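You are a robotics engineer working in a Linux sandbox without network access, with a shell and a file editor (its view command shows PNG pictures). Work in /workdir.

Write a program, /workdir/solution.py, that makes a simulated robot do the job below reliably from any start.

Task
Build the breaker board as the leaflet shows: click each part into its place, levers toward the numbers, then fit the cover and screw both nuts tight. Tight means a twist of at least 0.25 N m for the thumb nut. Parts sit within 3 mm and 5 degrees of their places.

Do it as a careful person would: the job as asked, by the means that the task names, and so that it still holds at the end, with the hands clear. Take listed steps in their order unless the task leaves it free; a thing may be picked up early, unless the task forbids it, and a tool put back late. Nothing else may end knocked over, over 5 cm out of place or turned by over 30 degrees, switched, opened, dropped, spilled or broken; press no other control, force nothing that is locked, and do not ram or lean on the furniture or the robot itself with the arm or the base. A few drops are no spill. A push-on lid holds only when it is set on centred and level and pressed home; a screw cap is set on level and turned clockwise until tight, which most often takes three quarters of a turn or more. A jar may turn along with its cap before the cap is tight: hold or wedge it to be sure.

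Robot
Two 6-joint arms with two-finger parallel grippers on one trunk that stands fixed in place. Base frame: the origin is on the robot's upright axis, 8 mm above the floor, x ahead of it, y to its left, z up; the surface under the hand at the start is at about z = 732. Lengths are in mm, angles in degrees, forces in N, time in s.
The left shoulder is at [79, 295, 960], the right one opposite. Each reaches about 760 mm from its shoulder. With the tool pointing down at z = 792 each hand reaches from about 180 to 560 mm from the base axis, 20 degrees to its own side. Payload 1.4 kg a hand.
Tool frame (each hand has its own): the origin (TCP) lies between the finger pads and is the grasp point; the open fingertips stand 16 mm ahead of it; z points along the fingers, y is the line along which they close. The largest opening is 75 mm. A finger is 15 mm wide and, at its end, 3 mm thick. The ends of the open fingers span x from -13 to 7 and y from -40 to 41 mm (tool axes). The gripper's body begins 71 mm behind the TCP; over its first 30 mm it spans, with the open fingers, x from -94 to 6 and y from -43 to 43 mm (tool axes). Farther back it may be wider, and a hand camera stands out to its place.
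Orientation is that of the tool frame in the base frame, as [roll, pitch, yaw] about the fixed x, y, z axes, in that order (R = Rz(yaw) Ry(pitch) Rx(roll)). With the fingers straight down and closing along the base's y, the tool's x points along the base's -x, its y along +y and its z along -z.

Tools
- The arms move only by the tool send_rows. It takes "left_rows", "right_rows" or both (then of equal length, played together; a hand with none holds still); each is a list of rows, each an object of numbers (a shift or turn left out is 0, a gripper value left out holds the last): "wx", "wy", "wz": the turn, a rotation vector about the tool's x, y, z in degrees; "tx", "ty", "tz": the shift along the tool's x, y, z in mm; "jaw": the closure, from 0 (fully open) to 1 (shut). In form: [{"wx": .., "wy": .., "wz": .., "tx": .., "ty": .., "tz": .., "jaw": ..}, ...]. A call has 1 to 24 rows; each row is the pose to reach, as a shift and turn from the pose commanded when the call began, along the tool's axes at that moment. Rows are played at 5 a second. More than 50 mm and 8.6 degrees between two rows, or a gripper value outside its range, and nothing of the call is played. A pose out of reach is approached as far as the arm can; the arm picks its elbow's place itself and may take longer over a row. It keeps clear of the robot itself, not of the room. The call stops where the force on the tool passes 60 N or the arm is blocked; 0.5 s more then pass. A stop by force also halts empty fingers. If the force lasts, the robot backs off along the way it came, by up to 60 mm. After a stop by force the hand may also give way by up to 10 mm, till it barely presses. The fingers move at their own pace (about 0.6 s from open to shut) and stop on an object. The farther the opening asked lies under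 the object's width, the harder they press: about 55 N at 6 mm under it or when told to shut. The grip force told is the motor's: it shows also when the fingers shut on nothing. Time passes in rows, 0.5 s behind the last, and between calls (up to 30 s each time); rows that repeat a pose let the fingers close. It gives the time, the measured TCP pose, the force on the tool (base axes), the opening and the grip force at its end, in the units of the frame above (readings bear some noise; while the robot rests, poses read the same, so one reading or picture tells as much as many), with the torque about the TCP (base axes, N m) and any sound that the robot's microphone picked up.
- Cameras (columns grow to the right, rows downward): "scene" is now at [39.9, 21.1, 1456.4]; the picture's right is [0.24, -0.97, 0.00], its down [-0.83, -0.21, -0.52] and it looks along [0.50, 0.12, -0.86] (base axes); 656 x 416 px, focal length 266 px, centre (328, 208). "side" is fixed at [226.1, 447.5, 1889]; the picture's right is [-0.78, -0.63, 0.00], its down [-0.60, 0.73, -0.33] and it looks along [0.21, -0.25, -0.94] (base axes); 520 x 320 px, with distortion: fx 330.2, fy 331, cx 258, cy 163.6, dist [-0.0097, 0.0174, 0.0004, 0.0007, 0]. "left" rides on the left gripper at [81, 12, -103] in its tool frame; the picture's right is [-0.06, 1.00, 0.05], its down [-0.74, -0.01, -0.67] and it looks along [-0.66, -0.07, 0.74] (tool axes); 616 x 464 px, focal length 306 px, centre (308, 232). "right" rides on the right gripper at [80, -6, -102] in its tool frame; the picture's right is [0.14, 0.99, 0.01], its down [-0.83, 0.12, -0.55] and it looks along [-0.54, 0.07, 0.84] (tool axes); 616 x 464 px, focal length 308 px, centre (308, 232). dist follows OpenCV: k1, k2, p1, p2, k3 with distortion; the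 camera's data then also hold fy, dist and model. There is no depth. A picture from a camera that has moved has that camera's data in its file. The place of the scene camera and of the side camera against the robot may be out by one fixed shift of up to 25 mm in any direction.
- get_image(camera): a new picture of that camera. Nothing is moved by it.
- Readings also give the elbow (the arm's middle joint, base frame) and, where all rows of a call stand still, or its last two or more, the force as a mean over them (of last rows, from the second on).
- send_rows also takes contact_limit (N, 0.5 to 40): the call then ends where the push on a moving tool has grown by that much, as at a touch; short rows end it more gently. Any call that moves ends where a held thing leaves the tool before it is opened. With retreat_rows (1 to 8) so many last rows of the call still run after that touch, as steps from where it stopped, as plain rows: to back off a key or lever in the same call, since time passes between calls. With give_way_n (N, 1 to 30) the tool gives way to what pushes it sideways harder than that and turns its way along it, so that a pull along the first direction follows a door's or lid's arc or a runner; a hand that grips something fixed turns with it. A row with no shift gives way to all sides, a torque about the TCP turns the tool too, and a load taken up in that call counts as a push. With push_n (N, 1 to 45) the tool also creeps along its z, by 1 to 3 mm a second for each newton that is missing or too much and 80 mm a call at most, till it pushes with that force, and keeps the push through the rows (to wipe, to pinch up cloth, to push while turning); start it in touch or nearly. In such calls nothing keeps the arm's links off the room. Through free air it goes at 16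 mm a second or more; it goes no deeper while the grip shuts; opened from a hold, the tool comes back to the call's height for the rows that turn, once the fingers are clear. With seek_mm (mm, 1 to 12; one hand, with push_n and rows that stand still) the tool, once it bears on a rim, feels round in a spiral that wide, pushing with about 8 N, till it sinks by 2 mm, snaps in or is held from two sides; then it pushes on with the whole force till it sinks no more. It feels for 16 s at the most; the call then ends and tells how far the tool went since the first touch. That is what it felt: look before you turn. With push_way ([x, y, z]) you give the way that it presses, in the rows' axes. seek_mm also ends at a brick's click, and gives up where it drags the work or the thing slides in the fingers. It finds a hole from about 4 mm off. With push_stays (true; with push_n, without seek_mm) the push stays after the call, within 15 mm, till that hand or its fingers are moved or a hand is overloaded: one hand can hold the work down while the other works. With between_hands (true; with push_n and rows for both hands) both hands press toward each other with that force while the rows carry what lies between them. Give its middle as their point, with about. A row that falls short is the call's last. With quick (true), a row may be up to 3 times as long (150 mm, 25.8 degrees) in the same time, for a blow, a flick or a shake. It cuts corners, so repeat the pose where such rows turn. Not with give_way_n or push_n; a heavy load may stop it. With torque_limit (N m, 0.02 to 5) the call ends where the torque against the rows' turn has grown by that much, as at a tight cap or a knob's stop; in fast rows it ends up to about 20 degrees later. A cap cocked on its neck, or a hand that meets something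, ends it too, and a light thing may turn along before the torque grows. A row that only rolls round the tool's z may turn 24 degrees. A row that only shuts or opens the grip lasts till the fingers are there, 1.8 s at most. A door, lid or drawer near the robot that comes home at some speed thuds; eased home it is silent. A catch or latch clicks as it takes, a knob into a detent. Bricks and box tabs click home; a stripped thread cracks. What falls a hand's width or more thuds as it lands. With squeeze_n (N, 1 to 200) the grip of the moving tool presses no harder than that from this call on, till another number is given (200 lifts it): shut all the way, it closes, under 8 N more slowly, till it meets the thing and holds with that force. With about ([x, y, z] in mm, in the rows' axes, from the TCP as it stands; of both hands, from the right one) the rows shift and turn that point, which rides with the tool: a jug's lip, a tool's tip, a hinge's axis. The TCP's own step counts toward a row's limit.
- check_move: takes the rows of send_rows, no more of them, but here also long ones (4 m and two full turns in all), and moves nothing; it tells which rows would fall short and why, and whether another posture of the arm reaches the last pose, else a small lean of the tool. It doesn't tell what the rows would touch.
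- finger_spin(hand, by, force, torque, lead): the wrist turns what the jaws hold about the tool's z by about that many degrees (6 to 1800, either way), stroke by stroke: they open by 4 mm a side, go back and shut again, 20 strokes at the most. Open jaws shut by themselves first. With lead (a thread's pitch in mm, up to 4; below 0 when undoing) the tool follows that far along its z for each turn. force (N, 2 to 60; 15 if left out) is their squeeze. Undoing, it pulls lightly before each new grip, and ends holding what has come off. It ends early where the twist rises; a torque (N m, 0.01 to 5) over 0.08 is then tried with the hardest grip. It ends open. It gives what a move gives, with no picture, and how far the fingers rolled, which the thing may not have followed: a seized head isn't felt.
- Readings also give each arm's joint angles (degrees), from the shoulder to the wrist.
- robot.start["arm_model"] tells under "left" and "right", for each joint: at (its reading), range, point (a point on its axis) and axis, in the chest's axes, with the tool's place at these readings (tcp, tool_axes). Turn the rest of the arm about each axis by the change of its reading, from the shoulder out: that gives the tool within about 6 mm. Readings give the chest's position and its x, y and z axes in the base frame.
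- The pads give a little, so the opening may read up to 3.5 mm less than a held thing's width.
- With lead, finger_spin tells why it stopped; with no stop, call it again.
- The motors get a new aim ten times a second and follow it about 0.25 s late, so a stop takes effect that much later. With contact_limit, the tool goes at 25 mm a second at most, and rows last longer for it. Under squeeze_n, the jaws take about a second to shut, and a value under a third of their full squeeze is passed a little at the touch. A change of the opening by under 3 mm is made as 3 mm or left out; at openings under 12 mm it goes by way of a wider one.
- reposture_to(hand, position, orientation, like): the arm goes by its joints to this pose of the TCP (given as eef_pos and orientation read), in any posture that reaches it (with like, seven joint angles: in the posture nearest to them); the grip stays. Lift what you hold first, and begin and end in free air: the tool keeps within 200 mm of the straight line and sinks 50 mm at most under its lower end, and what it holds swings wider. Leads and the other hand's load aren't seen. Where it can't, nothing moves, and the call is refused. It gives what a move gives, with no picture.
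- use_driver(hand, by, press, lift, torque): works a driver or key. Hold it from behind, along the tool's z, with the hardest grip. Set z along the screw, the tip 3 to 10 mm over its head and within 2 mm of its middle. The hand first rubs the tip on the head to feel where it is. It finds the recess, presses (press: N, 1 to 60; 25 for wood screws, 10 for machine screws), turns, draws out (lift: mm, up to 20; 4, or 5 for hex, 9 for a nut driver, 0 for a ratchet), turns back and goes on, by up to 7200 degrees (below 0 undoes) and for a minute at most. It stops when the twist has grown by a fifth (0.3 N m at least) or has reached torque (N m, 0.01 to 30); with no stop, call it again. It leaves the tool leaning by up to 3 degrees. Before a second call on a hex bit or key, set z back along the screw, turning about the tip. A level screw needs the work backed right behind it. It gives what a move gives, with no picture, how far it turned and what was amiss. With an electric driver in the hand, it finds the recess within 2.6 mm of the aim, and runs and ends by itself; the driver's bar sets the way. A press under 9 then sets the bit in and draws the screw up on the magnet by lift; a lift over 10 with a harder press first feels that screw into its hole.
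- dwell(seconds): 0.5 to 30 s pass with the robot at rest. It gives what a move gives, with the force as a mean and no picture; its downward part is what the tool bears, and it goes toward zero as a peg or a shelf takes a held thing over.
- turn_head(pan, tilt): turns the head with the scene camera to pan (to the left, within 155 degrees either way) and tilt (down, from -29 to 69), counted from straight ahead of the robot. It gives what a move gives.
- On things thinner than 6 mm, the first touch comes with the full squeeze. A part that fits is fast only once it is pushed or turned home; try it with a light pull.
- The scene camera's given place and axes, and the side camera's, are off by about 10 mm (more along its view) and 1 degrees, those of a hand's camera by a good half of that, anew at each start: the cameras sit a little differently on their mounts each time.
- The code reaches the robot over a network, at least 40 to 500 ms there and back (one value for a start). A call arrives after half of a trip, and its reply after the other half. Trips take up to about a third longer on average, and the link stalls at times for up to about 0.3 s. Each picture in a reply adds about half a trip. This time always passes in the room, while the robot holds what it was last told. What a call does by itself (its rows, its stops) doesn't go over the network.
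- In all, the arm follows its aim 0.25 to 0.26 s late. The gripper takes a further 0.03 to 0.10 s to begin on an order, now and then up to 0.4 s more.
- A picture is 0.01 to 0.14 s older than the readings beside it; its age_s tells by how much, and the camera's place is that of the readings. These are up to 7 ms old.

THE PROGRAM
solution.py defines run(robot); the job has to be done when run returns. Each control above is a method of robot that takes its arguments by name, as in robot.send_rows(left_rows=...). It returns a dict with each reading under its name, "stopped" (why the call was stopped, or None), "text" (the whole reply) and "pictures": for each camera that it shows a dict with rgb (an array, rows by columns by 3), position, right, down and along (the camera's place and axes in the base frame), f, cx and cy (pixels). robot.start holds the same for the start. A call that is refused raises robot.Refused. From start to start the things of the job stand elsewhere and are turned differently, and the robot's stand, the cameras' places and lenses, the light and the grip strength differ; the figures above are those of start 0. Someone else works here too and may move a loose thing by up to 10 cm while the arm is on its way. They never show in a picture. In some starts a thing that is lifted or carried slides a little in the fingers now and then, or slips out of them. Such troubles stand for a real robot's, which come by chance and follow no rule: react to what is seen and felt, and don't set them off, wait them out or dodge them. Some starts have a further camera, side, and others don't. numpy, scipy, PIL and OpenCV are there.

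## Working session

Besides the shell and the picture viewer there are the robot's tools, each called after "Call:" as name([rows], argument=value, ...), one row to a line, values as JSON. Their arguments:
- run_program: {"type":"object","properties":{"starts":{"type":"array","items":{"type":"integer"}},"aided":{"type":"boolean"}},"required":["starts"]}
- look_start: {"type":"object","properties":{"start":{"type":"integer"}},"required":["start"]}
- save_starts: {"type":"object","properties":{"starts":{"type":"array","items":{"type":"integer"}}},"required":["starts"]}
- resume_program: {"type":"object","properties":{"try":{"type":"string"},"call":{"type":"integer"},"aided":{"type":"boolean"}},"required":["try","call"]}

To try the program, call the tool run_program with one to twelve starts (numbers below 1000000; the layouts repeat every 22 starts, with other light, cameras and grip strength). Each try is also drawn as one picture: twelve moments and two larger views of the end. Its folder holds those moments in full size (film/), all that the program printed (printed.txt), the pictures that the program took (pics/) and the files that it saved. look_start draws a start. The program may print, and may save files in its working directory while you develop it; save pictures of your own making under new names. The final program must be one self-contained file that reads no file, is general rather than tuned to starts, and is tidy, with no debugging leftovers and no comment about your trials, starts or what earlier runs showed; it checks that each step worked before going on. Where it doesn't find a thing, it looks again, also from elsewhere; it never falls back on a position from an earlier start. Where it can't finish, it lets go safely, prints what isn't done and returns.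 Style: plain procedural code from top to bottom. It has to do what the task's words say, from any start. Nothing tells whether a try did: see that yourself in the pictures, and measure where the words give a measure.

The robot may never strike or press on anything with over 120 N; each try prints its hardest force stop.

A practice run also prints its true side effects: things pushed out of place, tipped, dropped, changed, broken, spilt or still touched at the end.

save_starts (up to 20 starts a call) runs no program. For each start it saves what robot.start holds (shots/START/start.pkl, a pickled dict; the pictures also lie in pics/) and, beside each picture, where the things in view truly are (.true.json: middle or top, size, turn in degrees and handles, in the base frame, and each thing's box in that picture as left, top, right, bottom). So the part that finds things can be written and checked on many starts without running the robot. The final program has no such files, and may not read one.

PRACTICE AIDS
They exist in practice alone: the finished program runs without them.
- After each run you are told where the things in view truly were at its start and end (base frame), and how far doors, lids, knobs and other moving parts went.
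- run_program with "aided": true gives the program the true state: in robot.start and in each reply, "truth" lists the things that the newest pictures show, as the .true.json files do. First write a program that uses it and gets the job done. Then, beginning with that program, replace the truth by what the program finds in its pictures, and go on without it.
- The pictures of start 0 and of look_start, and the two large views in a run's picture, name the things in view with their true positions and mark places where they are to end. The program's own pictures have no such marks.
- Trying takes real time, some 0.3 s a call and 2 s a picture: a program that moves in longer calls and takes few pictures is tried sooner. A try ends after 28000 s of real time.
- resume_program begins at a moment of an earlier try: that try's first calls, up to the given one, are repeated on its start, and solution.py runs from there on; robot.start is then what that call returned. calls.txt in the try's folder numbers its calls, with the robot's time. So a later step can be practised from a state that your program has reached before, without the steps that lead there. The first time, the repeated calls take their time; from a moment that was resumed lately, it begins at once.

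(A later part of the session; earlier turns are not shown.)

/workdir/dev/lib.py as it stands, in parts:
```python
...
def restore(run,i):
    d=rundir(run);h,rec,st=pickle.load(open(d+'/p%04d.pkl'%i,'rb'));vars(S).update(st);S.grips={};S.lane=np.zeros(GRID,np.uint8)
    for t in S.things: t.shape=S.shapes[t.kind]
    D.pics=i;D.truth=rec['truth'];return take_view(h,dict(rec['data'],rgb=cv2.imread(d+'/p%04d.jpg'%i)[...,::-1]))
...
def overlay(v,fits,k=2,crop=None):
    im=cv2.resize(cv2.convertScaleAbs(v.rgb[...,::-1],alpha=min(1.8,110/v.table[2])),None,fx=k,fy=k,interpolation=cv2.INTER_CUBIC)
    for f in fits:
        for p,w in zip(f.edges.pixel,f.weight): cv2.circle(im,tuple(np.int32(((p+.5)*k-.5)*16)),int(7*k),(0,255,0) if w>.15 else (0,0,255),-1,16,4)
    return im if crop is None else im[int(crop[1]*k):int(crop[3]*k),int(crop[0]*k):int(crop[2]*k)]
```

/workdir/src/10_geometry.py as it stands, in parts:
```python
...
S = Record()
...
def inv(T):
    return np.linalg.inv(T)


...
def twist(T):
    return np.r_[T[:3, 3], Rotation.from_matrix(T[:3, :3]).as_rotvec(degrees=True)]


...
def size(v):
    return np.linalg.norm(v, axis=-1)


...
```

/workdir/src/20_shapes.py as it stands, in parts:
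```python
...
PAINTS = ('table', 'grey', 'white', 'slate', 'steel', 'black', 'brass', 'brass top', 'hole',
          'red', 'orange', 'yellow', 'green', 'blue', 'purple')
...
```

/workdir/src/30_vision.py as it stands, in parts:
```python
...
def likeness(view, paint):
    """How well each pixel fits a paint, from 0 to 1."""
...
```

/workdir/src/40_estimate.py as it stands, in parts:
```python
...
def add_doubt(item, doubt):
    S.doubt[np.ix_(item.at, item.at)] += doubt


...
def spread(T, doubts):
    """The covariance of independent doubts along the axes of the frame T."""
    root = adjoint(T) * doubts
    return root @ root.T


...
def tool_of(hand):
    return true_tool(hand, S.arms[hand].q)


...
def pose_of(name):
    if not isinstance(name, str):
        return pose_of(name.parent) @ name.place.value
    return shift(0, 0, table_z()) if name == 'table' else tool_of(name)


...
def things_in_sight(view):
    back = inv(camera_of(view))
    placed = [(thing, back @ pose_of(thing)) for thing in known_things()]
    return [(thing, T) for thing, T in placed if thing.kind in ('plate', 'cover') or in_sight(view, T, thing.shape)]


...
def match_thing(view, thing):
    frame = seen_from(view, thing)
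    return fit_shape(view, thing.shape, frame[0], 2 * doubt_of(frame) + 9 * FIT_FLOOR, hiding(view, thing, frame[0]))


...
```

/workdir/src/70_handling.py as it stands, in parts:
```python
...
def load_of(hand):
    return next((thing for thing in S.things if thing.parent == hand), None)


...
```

```bash
cd /workdir && cat dev/show.py dev/lib.py; for n in 80 188 1101 1393; do grep -B9 "^\[$n .*SETBACK" runs/025_start2/log.txt | grep -v -e settle -e stepped | cut -c1-140; grep -A14 "^\[$n .*SETBACK" runs/025_start2/log.txt | grep -e guess -e PLAN | cut -c1-140; echo; done;  grep -B9 -A30 "^\[128 .*SETBACK" runs/025_start0/log.txt | grep -v -e settle -e stepped | cut -c1-140
```

```text
exec(open('/workdir/dev/lib.py').read())
# show.py run scale cols [crop x0,y0,x1,y1] [raw] pics...
a=sys.argv[1:];d=rundir(a[0]);k=float(a[1]);cols=int(a[2]);a=a[3:];crop=None
if ',' in a[0]: crop=[int(x) for x in a.pop(0).split(',')]
raw=a[0]=='raw' and a.pop(0)
ids=[j for x in a for j in(range(int(x.split('-')[0]),int(x.split('-')[-1])+1))]
F=[] if raw else [f for f in stream(d+'/fits.pkl') if f[0] in ids];ims=[]
for i in ids:
    im=cv2.imread(d+'/p%04d.jpg'%i)
    if im is None: continue
    im=cv2.resize(cv2.convertScaleAbs(im,alpha=min(1.8,100/np.median(im))),None,fx=k,fy=k,interpolation=cv2.INTER_CUBIC if k>1 else cv2.INTER_AREA)
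    for f in F:
        if f[0]==i:
            for p,w in zip(f[3],f[4]): cv2.circle(im,tuple(np.int32(((p+.5)*k-.5)*16)),int(6*k),((0,255,0) if f[2] else (255,255,0)) if w>.15 else (0,0,255),-1,16,4)
    if crop: c=[int(x*k) for x in crop];im=im[c[1]:c[3],c[0]:c[2]].copy()
    cv2.putText(im,str(i),(3,14),0,.5,(0,255,255),1);ims.append(im)
H=max(i.shape[0] for i in ims);W=max(i.shape[1] for i in ims);M=np.zeros((H*-(-len(ims)//cols),W*min(cols,len(ims)),3),'u1')
for n,i in enumerate(ims): M[n//cols*H:n//cols*H+i.shape[0],n%cols*W:n%cols*W+i.shape[1]]=i
cv2.imwrite('/workdir/v/a.png',M)
import glob,pickle,sys,os
os.environ['OMP_NUM_THREADS']=os.environ['OPENBLAS_NUM_THREADS']='1'
for f in sorted(glob.glob('/workdir/src/*.py'))+['/workdir/dev/hooks.py']: exec(compile(open(f).read(),f,'exec'))
def log(*a): print(*a)
def stream(fn):
    with open(fn,'rb') as f:
        while True:
            try: yield pickle.load(f)
            except Exception: return
def rundir(r): return sorted(glob.glob('/workdir/runs/%s*'%r))[0] if '_' not in r or 'start' not in r else '/workdir/runs/'+r
def read_pose(r,h): return pose(r[h+'_eef_pos'],Rotation.from_euler('xyz',r[h+'_orientation'],degrees=True).as_matrix())
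S.shapes=make_shapes()
def restore(run,i):
    d=rundir(run);h,rec,st=pickle.load(open(d+'/p%04d.pkl'%i,'rb'));vars(S).update(st);S.grips={};S.lane=np.zeros(GRID,np.uint8)
    for t in S.things: t.shape=S.shapes[t.kind]
    D.pics=i;D.truth=rec['truth'];return take_view(h,dict(rec['data'],rgb=cv2.imread(d+'/p%04d.jpg'%i)[...,::-1]))
FITS=[]
def note_fit(view,thing,fit,found):
    if fit is None: print('  fit',D.pics,thing.kind,None);return
    print('  fit',D.pics,thing.kind,'OK' if found else 'no','m%.2f n%d s%.1f'%(fit.match,fit.count,fit.strain),np.round(twist(inv(seen_from(view,thing)[0])@fit.T),1));FITS.append(fit)
def overlay(v,fits,k=2,crop=None):
    im=cv2.resize(cv2.convertScaleAbs(v.rgb[...,::-1],alpha=min(1.8,110/v.table[2])),None,fx=k,fy=k,interpolation=cv2.INTER_CUBIC)
    for f in fits:
        for p,w in zip(f.edges.pixel,f.weight): cv2.circle(im,tuple(np.int32(((p+.5)*k-.5)*16)),int(7*k),(0,255,0) if w>.15 else (0,0,255),-1,16,4)
    return im if crop is None else im[int(crop[1]*k):int(crop[3]*k),int(crop[0]*k):int(crop[2]*k)]
[78 196/204]     guess 34 light breaker w1.18 m0.93 p0.91 sh0.88 n115
[78 196/205] FOUND []
[78 196/205] FOUND []
[78 196/205] TRUTH err 10.2 max 11.7 scale 1.024/1.023 z 740.6/747 [] [array([0., 0., 0.]), array([-0. ,  0.5,  0.8])]
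[78 196/205] CHECKPOINT plate
[78 196/205] DRAG [355.     0.   740.59] 17.891889306383085 ['neutral bar', 'earth bar', 'nut', 'nut']
[78 196/206] PLAN nut>l0:8 q[-25  34  24  31   0 -10] at[329 159] to[284 252]
[80 208/214]     fit 35 plate OK m0.98 n28 s0.4 [ 3.9 16.8  9.9  2.4 -0.5  3.6]
[80 208/214]     fit 35 nut no m0.34 n60 s0.3 [ 2.5 -1.4 -5.8  0.3 -0.3 -0. ]
[80 208/214] SETBACK the nut isn't where it was
[90 222/224]     guess 36 nut w1.18 m0.87 p0.75 sh1.00 n62
[90 222/225] PLAN nut>l0:8 q[-24  33  25  30   0 -24] at[328 157] to[276 408]

[184 382/370]   round nut [-0.38 -0.18 -1.19  0.15  0.12 -0.25]
[185 384/371]   pinch nut 23.95154507927846 24.6
[188 387/376]     fit 61 nut no m0.43 n37 s5.0 [ 0.3  2.5 -2.6  4.5  1.5  0.3]
[188 387/376]     fit 61 nut no m0.36 n34 s0.3 [-1.9  3.2  0.7  2.2  1.3 -0. ]
[188 387/376] SETBACK the nut can't be made out in the fingers

[1096 1764/1878]   held [ 0.96 -0.11  3.31 -0.15  0.2  -0.01]
[1098 1767/1882]     fit 314 surge arrester OK m0.89 n177 s0.1 [ 0.1 -0.1 -0.1  0.  -0.   0.1]
[1098 1767/1882]     fit 314 plate OK m0.90 n292 s4.6 [-1.9  2.2  2.3  0.3 -0.2  0.2]
[1101 1772/1888]     fit 315 surge arrester no m0.47 n142 s19.0 [-0.5  0.8 -1.9  0.3 -0.9 -0. ]
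[1101 1772/1888]     fit 315 plate OK m0.89 n226 s0.5 [-0.6  0.  -0.8 -0.1 -0.   0. ]
[1101 1772/1888]     fit 315 surge arrester no m0.37 n143 s0.6 [ 0.6 -0.2 -3.6 -0.2  0.6 -0.5]
[1101 1772/1888] SETBACK the surge arrester can't be made out in the fingers
[1118 1800/1916] PLAN sura!l15:4 q[ -9  36   3  49 -14  89] at[455 225] toFalse

[1393 2232/2376]     fit 394 light breaker no m0.43 n104 s0.1 [-0.1  0.   0.   0.   0.   0.1]
[1393 2232/2376]     fit 394 plate OK m0.76 n57 s2.0 [ 0.7  0.3 -0.   0.2 -0.3 -0.2]
[1393 2232/2376]     fit 394 light breaker no m0.43 n103 s0.0 [-0.1  0.   0.   0.1  0.   0.2]
[1393 2232/2376] SETBACK the light breaker can't be made out in the fingers
[1410 2262/2406] PLAN ligb!l23:5 q[ 0 31 13 22 -4 11] at[490 298] toFalse

[122 225/222]     fit 45 light breaker OK m0.93 n163 s2.5 [ 0.1  1.3  2.7  0.5 -0.   0.2]
[122 225/222]     fit 45 stove breaker OK m0.92 n192 s0.9 [ 0.5 -0.1  0.8 -0.2 -0.2 -0. ]
[123 226/223] CHECKPOINT plate
[123 226/223] DRAG [380.    -0.   733.29] 24.17382908249717 ['neutral bar']
[123 226/224] PLAN neul>l23:24 q[ -4  50  -2  25  14 -38] at[534 279] to[318 387]
[126 234/230]     fit 46 plate OK m0.96 n291 s0.6 [ 0.1  0.9  0.8  0.  -0.2 -0.2]
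[126 234/230]     fit 46 neutral bar OK m0.96 n68 s0.4 [-0.3  0.3  0.2 -0.1  0.2  0. ]
[128 237/232]     fit 47 plate OK m0.92 n123 s0.2 [ 0.  -0.6 -0.2  0.  -0.1 -0. ]
[128 237/233]     fit 47 neutral bar no m0.00 n114 s0.0 [-0.1  0.  -0.  -0.  -0.   0. ]
[128 237/233] SETBACK the neutral bar isn't where it was
[138 251/242]     fit 48 blanking module OK m1.00 n76 s0.1 [ 0.1  0.3 -0.3  0.1  0.1  0. ]
[138 251/242]     fit 48 surge arrester OK m0.91 n199 s0.4 [ 0.5  0.4  0.  -0.   0.   0.4]
[138 251/242]     fit 48 light breaker OK m0.99 n113 s0.2 [-0.  -0.2  0.5  0.1  0.   0. ]
[138 251/243]     guess 48 neutral bar w1.12 m0.73 p0.84 sh1.00 n157
[138 251/243] FOUND []
[138 251/243] CHECKPOINT plate
[138 251/243] DRAG [380.    -0.   733.29] 24.17382908249717 ['neutral bar']
[138 251/243] PLAN neul>l7:22 q[ -4  49  -2  36   4 -40] at[480 255] to[318 379]
[140 256/246]     fit 49 plate OK m0.97 n286 s0.8 [ 1.2  1.2  0.9  0.2 -0.1 -0.2]
[140 256/246]     fit 49 neutral bar OK m0.94 n109 s0.2 [-0.1 -0.2  0.3  0.1 -0.1 -0.1]
[142 259/249]     fit 50 plate OK m0.94 n103 s0.3 [ 0.6 -0.3 -0.4 -0.1 -0.1 -0.1]
[142 259/249]     fit 50 neutral bar OK m0.91 n110 s0.4 [-0.4 -0.5  0.1  0.   0.1  0.1]
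[144 261/250]     fit 51 neutral bar OK m0.93 n107 s0.4 [-0.3 -0.2  0.4  0.   0.  -0. ]
[147 265/253]   round neutral bar [-0.91  0.84 -1.3  -0.19  0.37 -0.29]
[148 266/255]   pinch neutral bar 28.412125207839374 27.5
[151 270/259]     fit 52 neutral bar OK m0.91 n79 s0.1 [ 0.5 -0.1  0.1  0.1 -0.1 -0.1]
[151 270/259]   held [ 0.47  0.1   1.18 -0.13 -0.42 -0.07]
[153 274/264]     fit 53 neutral bar OK m0.95 n78 s0.1 [ 0.  -0.   0.  -0.1  0.1 -0.1]
[155 277/267]     fit 54 blanking module OK m0.90 n53 s0.8 [0.7 0.2 0.8 0.3 0.  0.3]
[155 277/267]     fit 54 neutral bar OK m0.92 n78 s0.1 [-0.1  0.   0.   0.3 -0.  -0.1]
[161 284/275]     fit 55 blanking module OK m0.95 n70 s0.1 [-0.2  0.3  0.3 -0.1 -0.1 -0. ]
[161 284/275]     fit 55 neutral bar OK m0.93 n118 s0.1 [-0.5  0.1  0.3  0.  -0.2 -0.1]
[162 286/276] CHECKPOINT plate
```

```bash
cd /workdir && python3 dev/show.py 025_start2 0.8 3 35 36 61 314 315 394
```

```text
(no output)
```

View /workdir/v/a.png

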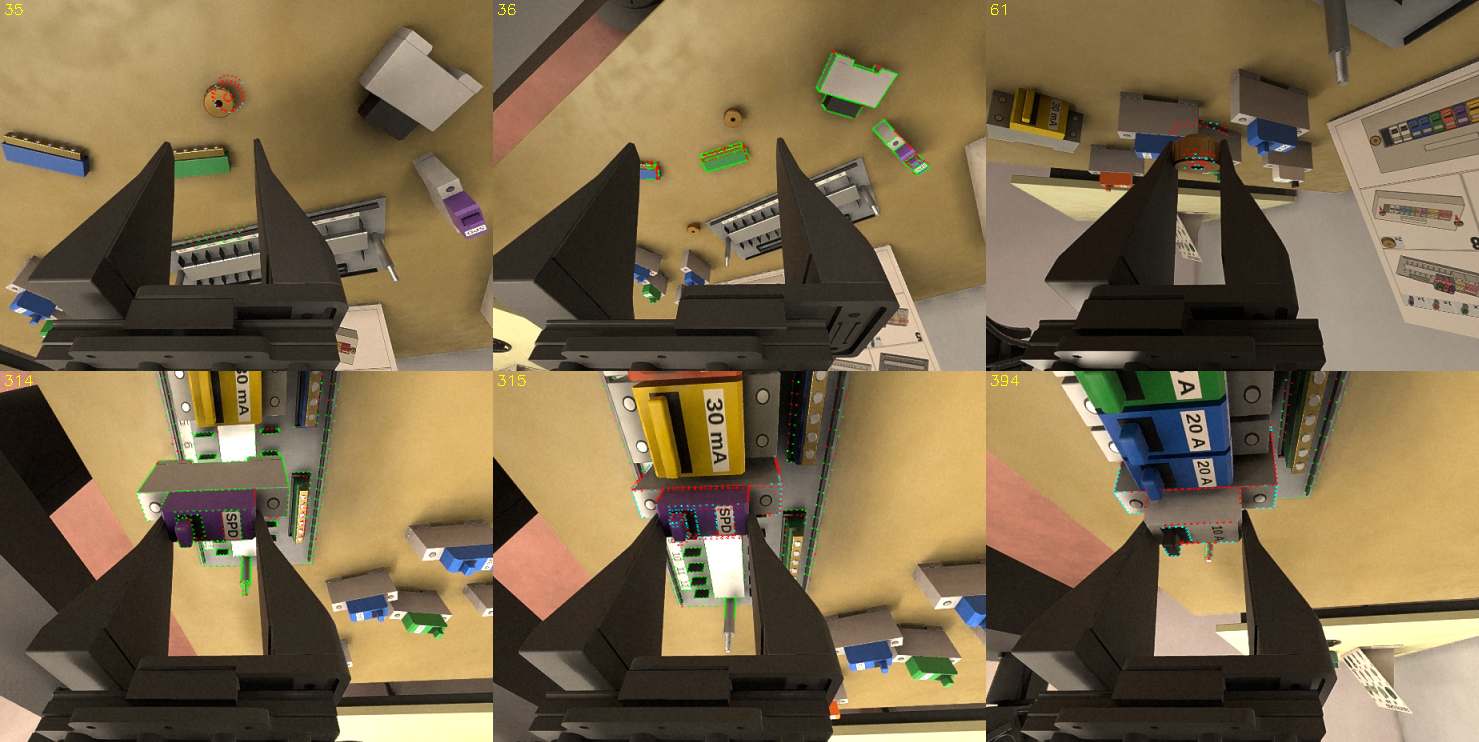

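```bash
cd /workdir && cat > /tmp/a.py <<'E'
exec(open('/workdir/dev/lib.py').read())
ims=[]
for i,crop in((315,(150,80,390,240)),(394,(130,100,370,260)),(61,(150,120,390,280))):
    v=restore('025_start2',i);t=load_of(v.hand);tool=inv(t.place.value);print(v.table,np.median(S.arms[v.hand].casts[:12],0),S.arms[v.hand].gap,S.arms[v.hand].force)
    add_doubt(t.place,spread(tool,[4,.5,4,1,8,1]))
    fs=[]
    for k in range(8):
        f=match_thing(v,t);fs.append(f);print(i,'m%.2f n%d s%.1f'%(f.match,f.count,f.strain),twist(S.arms[v.hand].mount.value@f.T@tool))
    f=max(fs,key=lambda f:f.match)
    g=likeness(v,PAINTS.index('grey' if i!=61 else 'brass'))[crop[1]:crop[3],crop[0]:crop[2]]
    ims.append(np.hstack([overlay(v,[f],3,crop),cv2.resize(np.dstack([g*255]*3).astype('u1'),None,fx=3,fy=3)]))
cv2.imwrite('v/a.png',np.vstack(ims))
E
python3 /tmp/a.py
```

```text
(45.78404235839844, 0.3383946716785431, 128.44313049316406) [1.12 1.01 0.88] 45.1 [ 0.  -0.3  1.8]
315 m0.37 n141 s0.6 [-1.34  0.01  3.6   0.11  0.57  0.65]
315 m0.37 n141 s0.6 [-1.34  0.01  3.6   0.11  0.57  0.65]
315 m0.37 n141 s0.6 [-1.34  0.01  3.6   0.11  0.57  0.65]
315 m0.37 n141 s0.6 [-1.34  0.01  3.6   0.11  0.57  0.65]
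315 m0.37 n141 s0.6 [-1.34  0.01  3.6   0.11  0.57  0.65]
315 m0.43 n155 s3.6 [  2.89   0.24   0.31  -0.75 -18.4   -0.06]
315 m0.37 n141 s0.6 [-1.34  0.01  3.6   0.11  0.57  0.65]
315 m0.41 n160 s3.0 [  2.26   0.06   1.38  -0.21 -18.24   0.17]
(45.648193359375, 0.3427475392818451, 128.3640594482422) [1.12 1.01 0.88] 45.5 [-0.5 -0.9 -1.2]
394 m0.43 n104 s0.0 [ 0.06 -0.07 -0.07 -0.16 -0.   -0.2 ]
394 m0.43 n104 s0.0 [ 0.06 -0.07 -0.08 -0.17 -0.   -0.2 ]
394 m0.43 n104 s0.0 [ 0.06 -0.07 -0.08 -0.18 -0.   -0.21]
394 m0.43 n105 s0.0 [ 0.07 -0.06 -0.08 -0.17 -0.01 -0.2 ]
394 m0.43 n104 s0.0 [ 0.06 -0.07 -0.08 -0.17  0.   -0.2 ]
394 m0.43 n105 s0.0 [ 0.07 -0.06 -0.08 -0.17 -0.01 -0.2 ]
394 m0.43 n105 s0.0 [ 0.07 -0.06 -0.08 -0.17 -0.01 -0.2 ]
394 m0.43 n105 s0.0 [ 0.07 -0.06 -0.08 -0.17 -0.01 -0.2 ]
(45.77894592285156, 0.3455740213394165, 123.73556518554688) [1.12 1.01 0.88] 24.6 [ 0.5 -0.9 -3.5]
61 m0.42 n20 s6.4 [-9.57  1.52  7.86 -1.07 10.56  0.01]
61 m0.39 n37 s4.3 [-7.43  1.39  6.49  0.21  8.57 -0.78]
61 m0.34 n34 s0.3 [ 1.54  0.07 -2.24 -0.16  2.54  0.09]
61 m0.45 n36 s6.2 [-9.67  0.73 10.5  -1.19  5.08  0.51]
61 m0.46 n33 s0.9 [-4.85  0.41  1.51  0.31  3.78 -0.49]
61 m0.48 n24 s1.4 [ 2.52  0.83 -0.43 -0.4  10.35 -0.46]
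61 m0.34 n34 s0.3 [ 1.54  0.07 -2.24 -0.16  2.54  0.09]
61 m0.52 n27 s1.6 [ 3.14  0.65 -1.16 -0.47 12.08 -0.  ]
```

View /workdir/v/a.png

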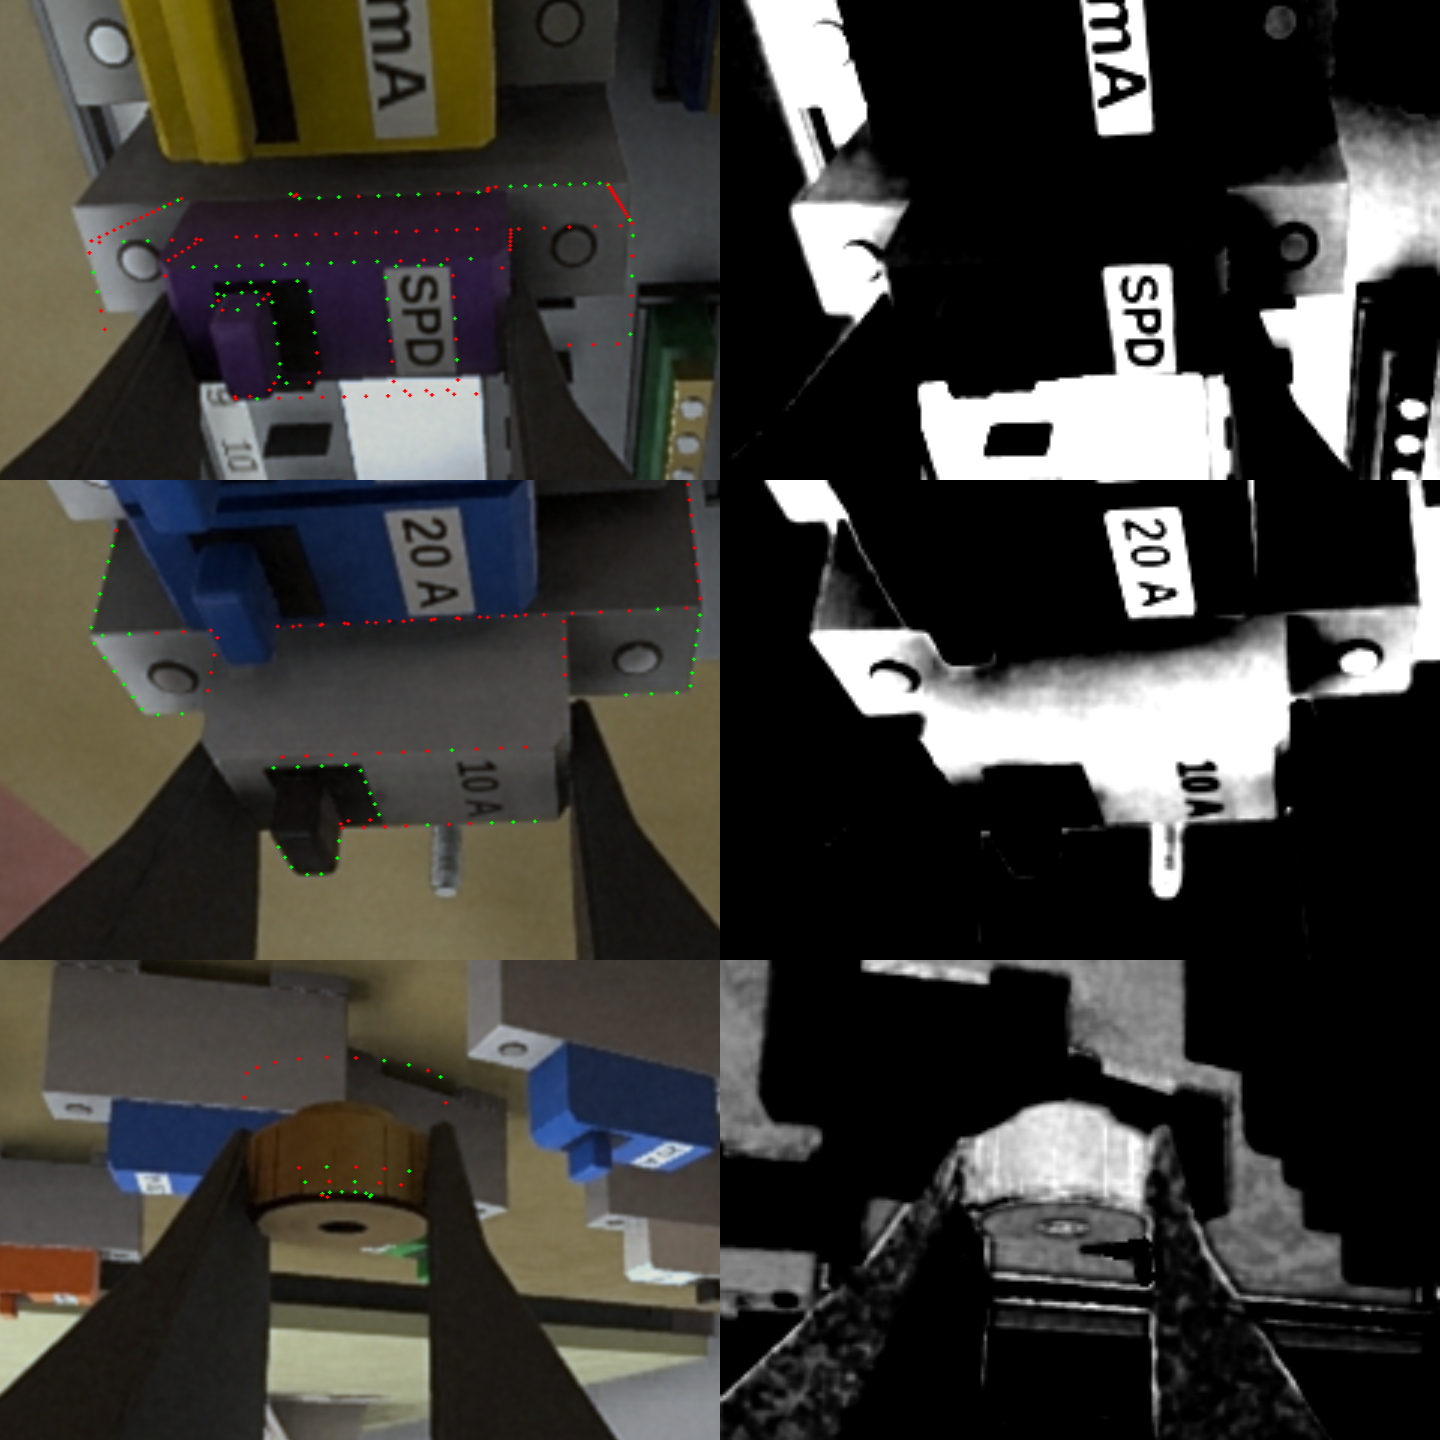

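```bash
cd /workdir && cat > /tmp/a.py <<'E'
exec(open('/workdir/dev/lib.py').read())
import collections
R=collections.defaultdict(list)
ks=(1,.7,.55,.4)
for i in list(range(36,507,3))+[315,394,61]:
    v=restore('025_start2',i);t=load_of(v.hand)
    ts=[('held '+t.kind,t)] if t else []
    near=sorted(things_in_sight(v),key=lambda it:size(it[1][:3,3]))
    ts+=[('loose',x) for x,T in near if x.parent=='table' and x is not S.plate][:1]+[('plate',S.plate)]*(size(tool_of(v.hand)[:2,3]-pose_of(S.plate)[:2,3])<160)
    for name,t in ts:
        row=[]
        for k in ks:
            w=Record(**{**vars(v),'maps':{},'table':(*v.table[:2],v.table[2]*k)});f=match_thing(w,t);row.append(f.match if f else np.nan)
        R[name].append(row)
        if i in(315,394,61): print(i,name,np.round(row,2))
for n,r in R.items(): print(n,len(r),np.nanmean(r,0),np.nanpercentile(r,5,axis=0))
E
time python3 /tmp/a.py
```

```text
Traceback (most recent call last):
  File "/tmp/a.py", line 9, in <module>
    ts+=[('loose',x) for x,T in near if x.parent=='table' and x is not S.plate][:1]+[('plate',S.plate)]*(size(tool_of(v.hand)[:2,3]-pose_of(S.plate)[:2,3])<160)
                                                                                    ~~~~~~~~~~~~~~~~~~~^^~~~~~~~~~~~~~~~~~~~~~~~~~~~~~~~~~~~~~~~~~~~~~~~~~~~~~~~
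TypeError: can't multiply sequence by non-int of type 'numpy.bool'

real	0m0.491s
user	0m0.448s
sys	0m0.036s
```

```bash
cd /workdir && sed -i "s/S.plate)\]\*(size/S.plate)]*int(size/" /tmp/a.py && time python3 /tmp/a.py
```

```text
315 held surge arrester [0.47 0.54 0.59 0.47]
315 loose [0.82 0.89 0.91 0.91]
315 plate [0.89 0.89 0.86 0.82]
315 held surge arrester [0.47 0.54 0.59 0.47]
315 loose [0.82 0.89 0.91 0.91]
315 plate [0.89 0.89 0.86 0.82]
394 held light breaker [0.43 0.58 0.66 0.68]
394 loose [nan nan nan nan]
394 plate [0.76 0.76 0.77 0.71]
61 held nut [0.44 0.47 0.46 0.42]
61 loose [0.81 0.88 0.88 0.88]
loose 151 [0.82 0.84 0.84 0.83] [0.7  0.71 0.7  0.65]
held nut 8 [0.72 0.73 0.73 0.72] [0.51 0.54 0.54 0.5 ]
held earth bar 4 [0.69 0.69 0.69 0.69] [0.57 0.57 0.57 0.57]
held neutral bar 4 [0.73 0.73 0.73 0.73] [0.66 0.66 0.66 0.66]
plate 100 [0.83 0.84 0.82 0.79] [0.74 0.76 0.76 0.72]
held main switch 38 [0.78 0.85 0.85 0.85] [0.72 0.82 0.83 0.82]
held earth leakage unit 8 [0.84 0.85 0.85 0.83] [0.78 0.76 0.75 0.74]
held surge arrester 17 [0.59 0.67 0.71 0.72] [0.47 0.54 0.59 0.47]
held stove breaker 2 [0.88 0.88 0.86 0.85] [0.86 0.86 0.85 0.84]
held geyser breaker 3 [0.79 0.78 0.78 0.77] [0.64 0.61 0.61 0.6 ]
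held plug breaker 7 [0.88 0.89 0.89 0.89] [0.86 0.88 0.88 0.88]
held light breaker 10 [0.72 0.78 0.79 0.81] [0.43 0.57 0.64 0.66]
held blanking module 8 [0.8  0.88 0.91 0.84] [0.67 0.8  0.86 0.75]
held cover 3 [0.82 0.87 0.89 0.89] [0.8  0.84 0.85 0.85]
real	0m50.152s
user	0m49.817s
sys	0m0.520s
```

```bash
cd /workdir && cat > /tmp/a.py <<'E'
exec(open('/workdir/dev/lib.py').read())
ims=[]
for i in (270,275,314,315,150,160):
    v=restore('025_start2',i);t=load_of(v.hand);tool=inv(t.place.value);v.table=(*v.table[:2],v.table[2]*.6)
    if i==315: add_doubt(t.place,spread(tool,[4,.5,4,1,8,1]))
    fs=[]
    for k in range(4):
        f=match_thing(v,t);fs.append(f)
        if i==315 or k==0: print(i,'m%.2f n%d s%.1f'%(f.match,f.count,f.strain),twist(S.arms[v.hand].mount.value@f.T@tool))
    f=max(fs,key=lambda f:f.match)
    ims.append(overlay(v,[f],3,(150,80,390,240)))
cv2.imwrite('v/a.png',np.vstack([np.hstack(ims[k:k+2]) for k in(0,2,4)]))
E
python3 /tmp/a.py; grep -E "^\[(1096|1097|1098|1099|1100|1101) " runs/025_start2/log.txt | cut -c1-150
```

```text
[1096 1764/1878]     fit 313 surge arrester OK m0.90 n177 s0.6 [ 0.3  0.1  1.7  0.2 -0.1  0. ]
[1096 1764/1878]   held [ 0.96 -0.11  3.31 -0.15  0.2  -0.01]
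[1098 1767/1882]     fit 314 surge arrester OK m0.89 n177 s0.1 [ 0.1 -0.1 -0.1  0.  -0.   0.1]
[1098 1767/1882]     fit 314 plate OK m0.90 n292 s4.6 [-1.9  2.2  2.3  0.3 -0.2  0.2]
[1098 1767/1882]   settle [ 1.6  2.3  0.8 -0.6 -0.6  0.4] [ 0.11  0.03 -0.19 -0.12 -0.04  0.09]
[1099 1769/1884]   stepped [ 1.1  -1.7   0.    0.8   0.07  0.49] [-0.01 -0.23 -0.21  0.57  0.07 -0.22]
[1099 1769/1884]   settle [-0.1  0.1  0.1 -0.  -0.1  0.1] [ 0.1  -0.04 -0.19  0.05 -0.02  0.03]
[1101 1772/1888]     fit 315 surge arrester no m0.47 n142 s19.0 [-0.5  0.8 -1.9  0.3 -0.9 -0. ]
[1101 1772/1888]     fit 315 plate OK m0.89 n226 s0.5 [-0.6  0.  -0.8 -0.1 -0.   0. ]
[1101 1772/1888]     fit 315 surge arrester no m0.37 n143 s0.6 [ 0.6 -0.2 -3.6 -0.2  0.6 -0.5]
[1101 1772/1888] SETBACK the surge arrester can't be made out in the fingersTraceback (most recent call last):
  File "/tmp/a.py", line 4, in <module>
    v=restore('025_start2',i);t=load_of(v.hand);tool=inv(t.place.value);v.table=(*v.table[:2],v.table[2]*.6)
                                                         ^^^^^^^
AttributeError: 'NoneType' object has no attribute 'place'
```

View /workdir/v/a.png

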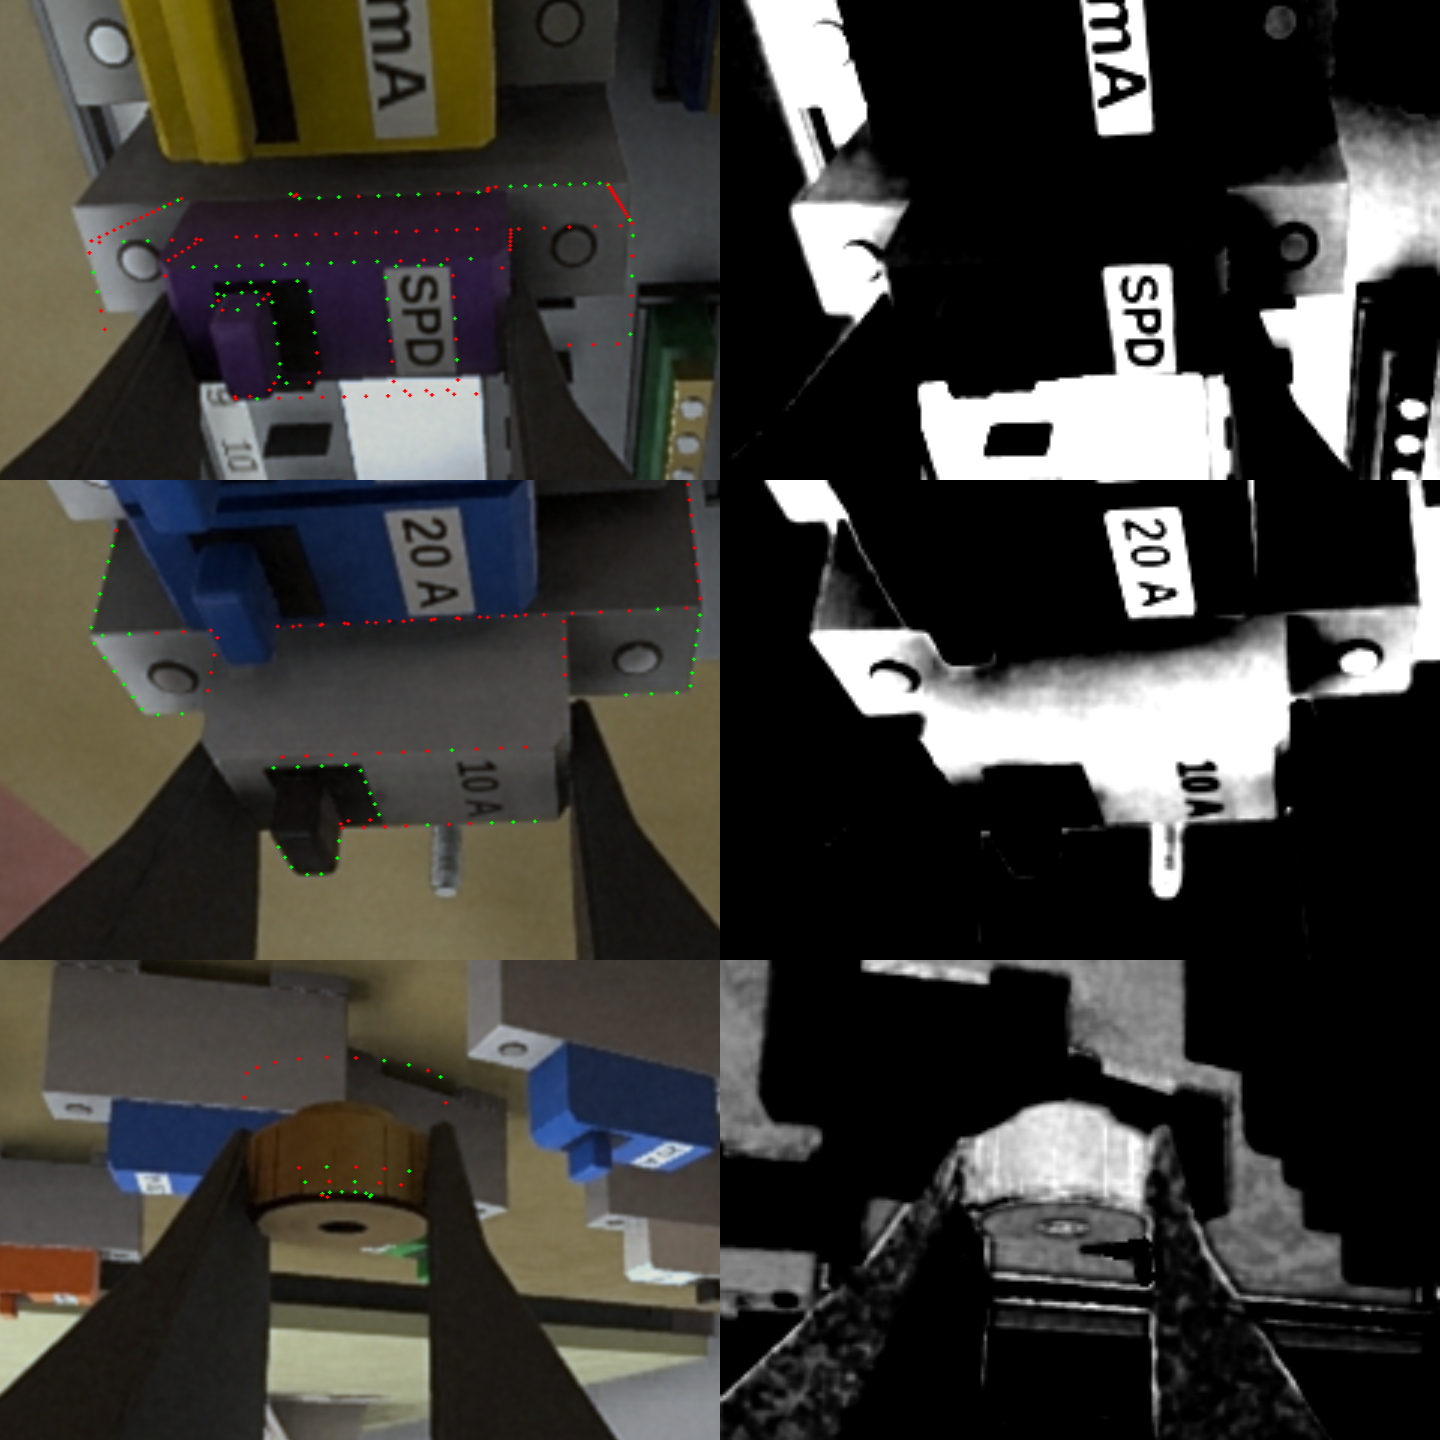

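```bash
cd /workdir && sed -i "s/(270,275,314,315,150,160)/(285,314,315,130)/; s/for k in(0,2,4)/for k in(0,2)/" /tmp/a.py && python3 /tmp/a.py
```

```text
285 m0.75 n85 s0.1 [-0.05 -0.07  0.01 -0.07 -0.09  0.11]
314 m0.92 n177 s0.1 [-0.08 -0.1   0.1  -0.05 -0.03 -0.02]
315 m0.47 n141 s0.5 [-1.25  0.03  3.8   0.07  1.16 -0.22]
315 m0.47 n141 s0.5 [-1.25  0.03  3.8   0.07  1.16 -0.22]
315 m0.47 n141 s0.5 [-1.25  0.03  3.8   0.07  1.16 -0.22]
315 m0.47 n141 s0.5 [-1.25  0.03  3.8   0.07  1.16 -0.22]
130 m0.84 n210 s0.1 [-0.08 -0.02  0.04  0.05  0.13  0.04]
```

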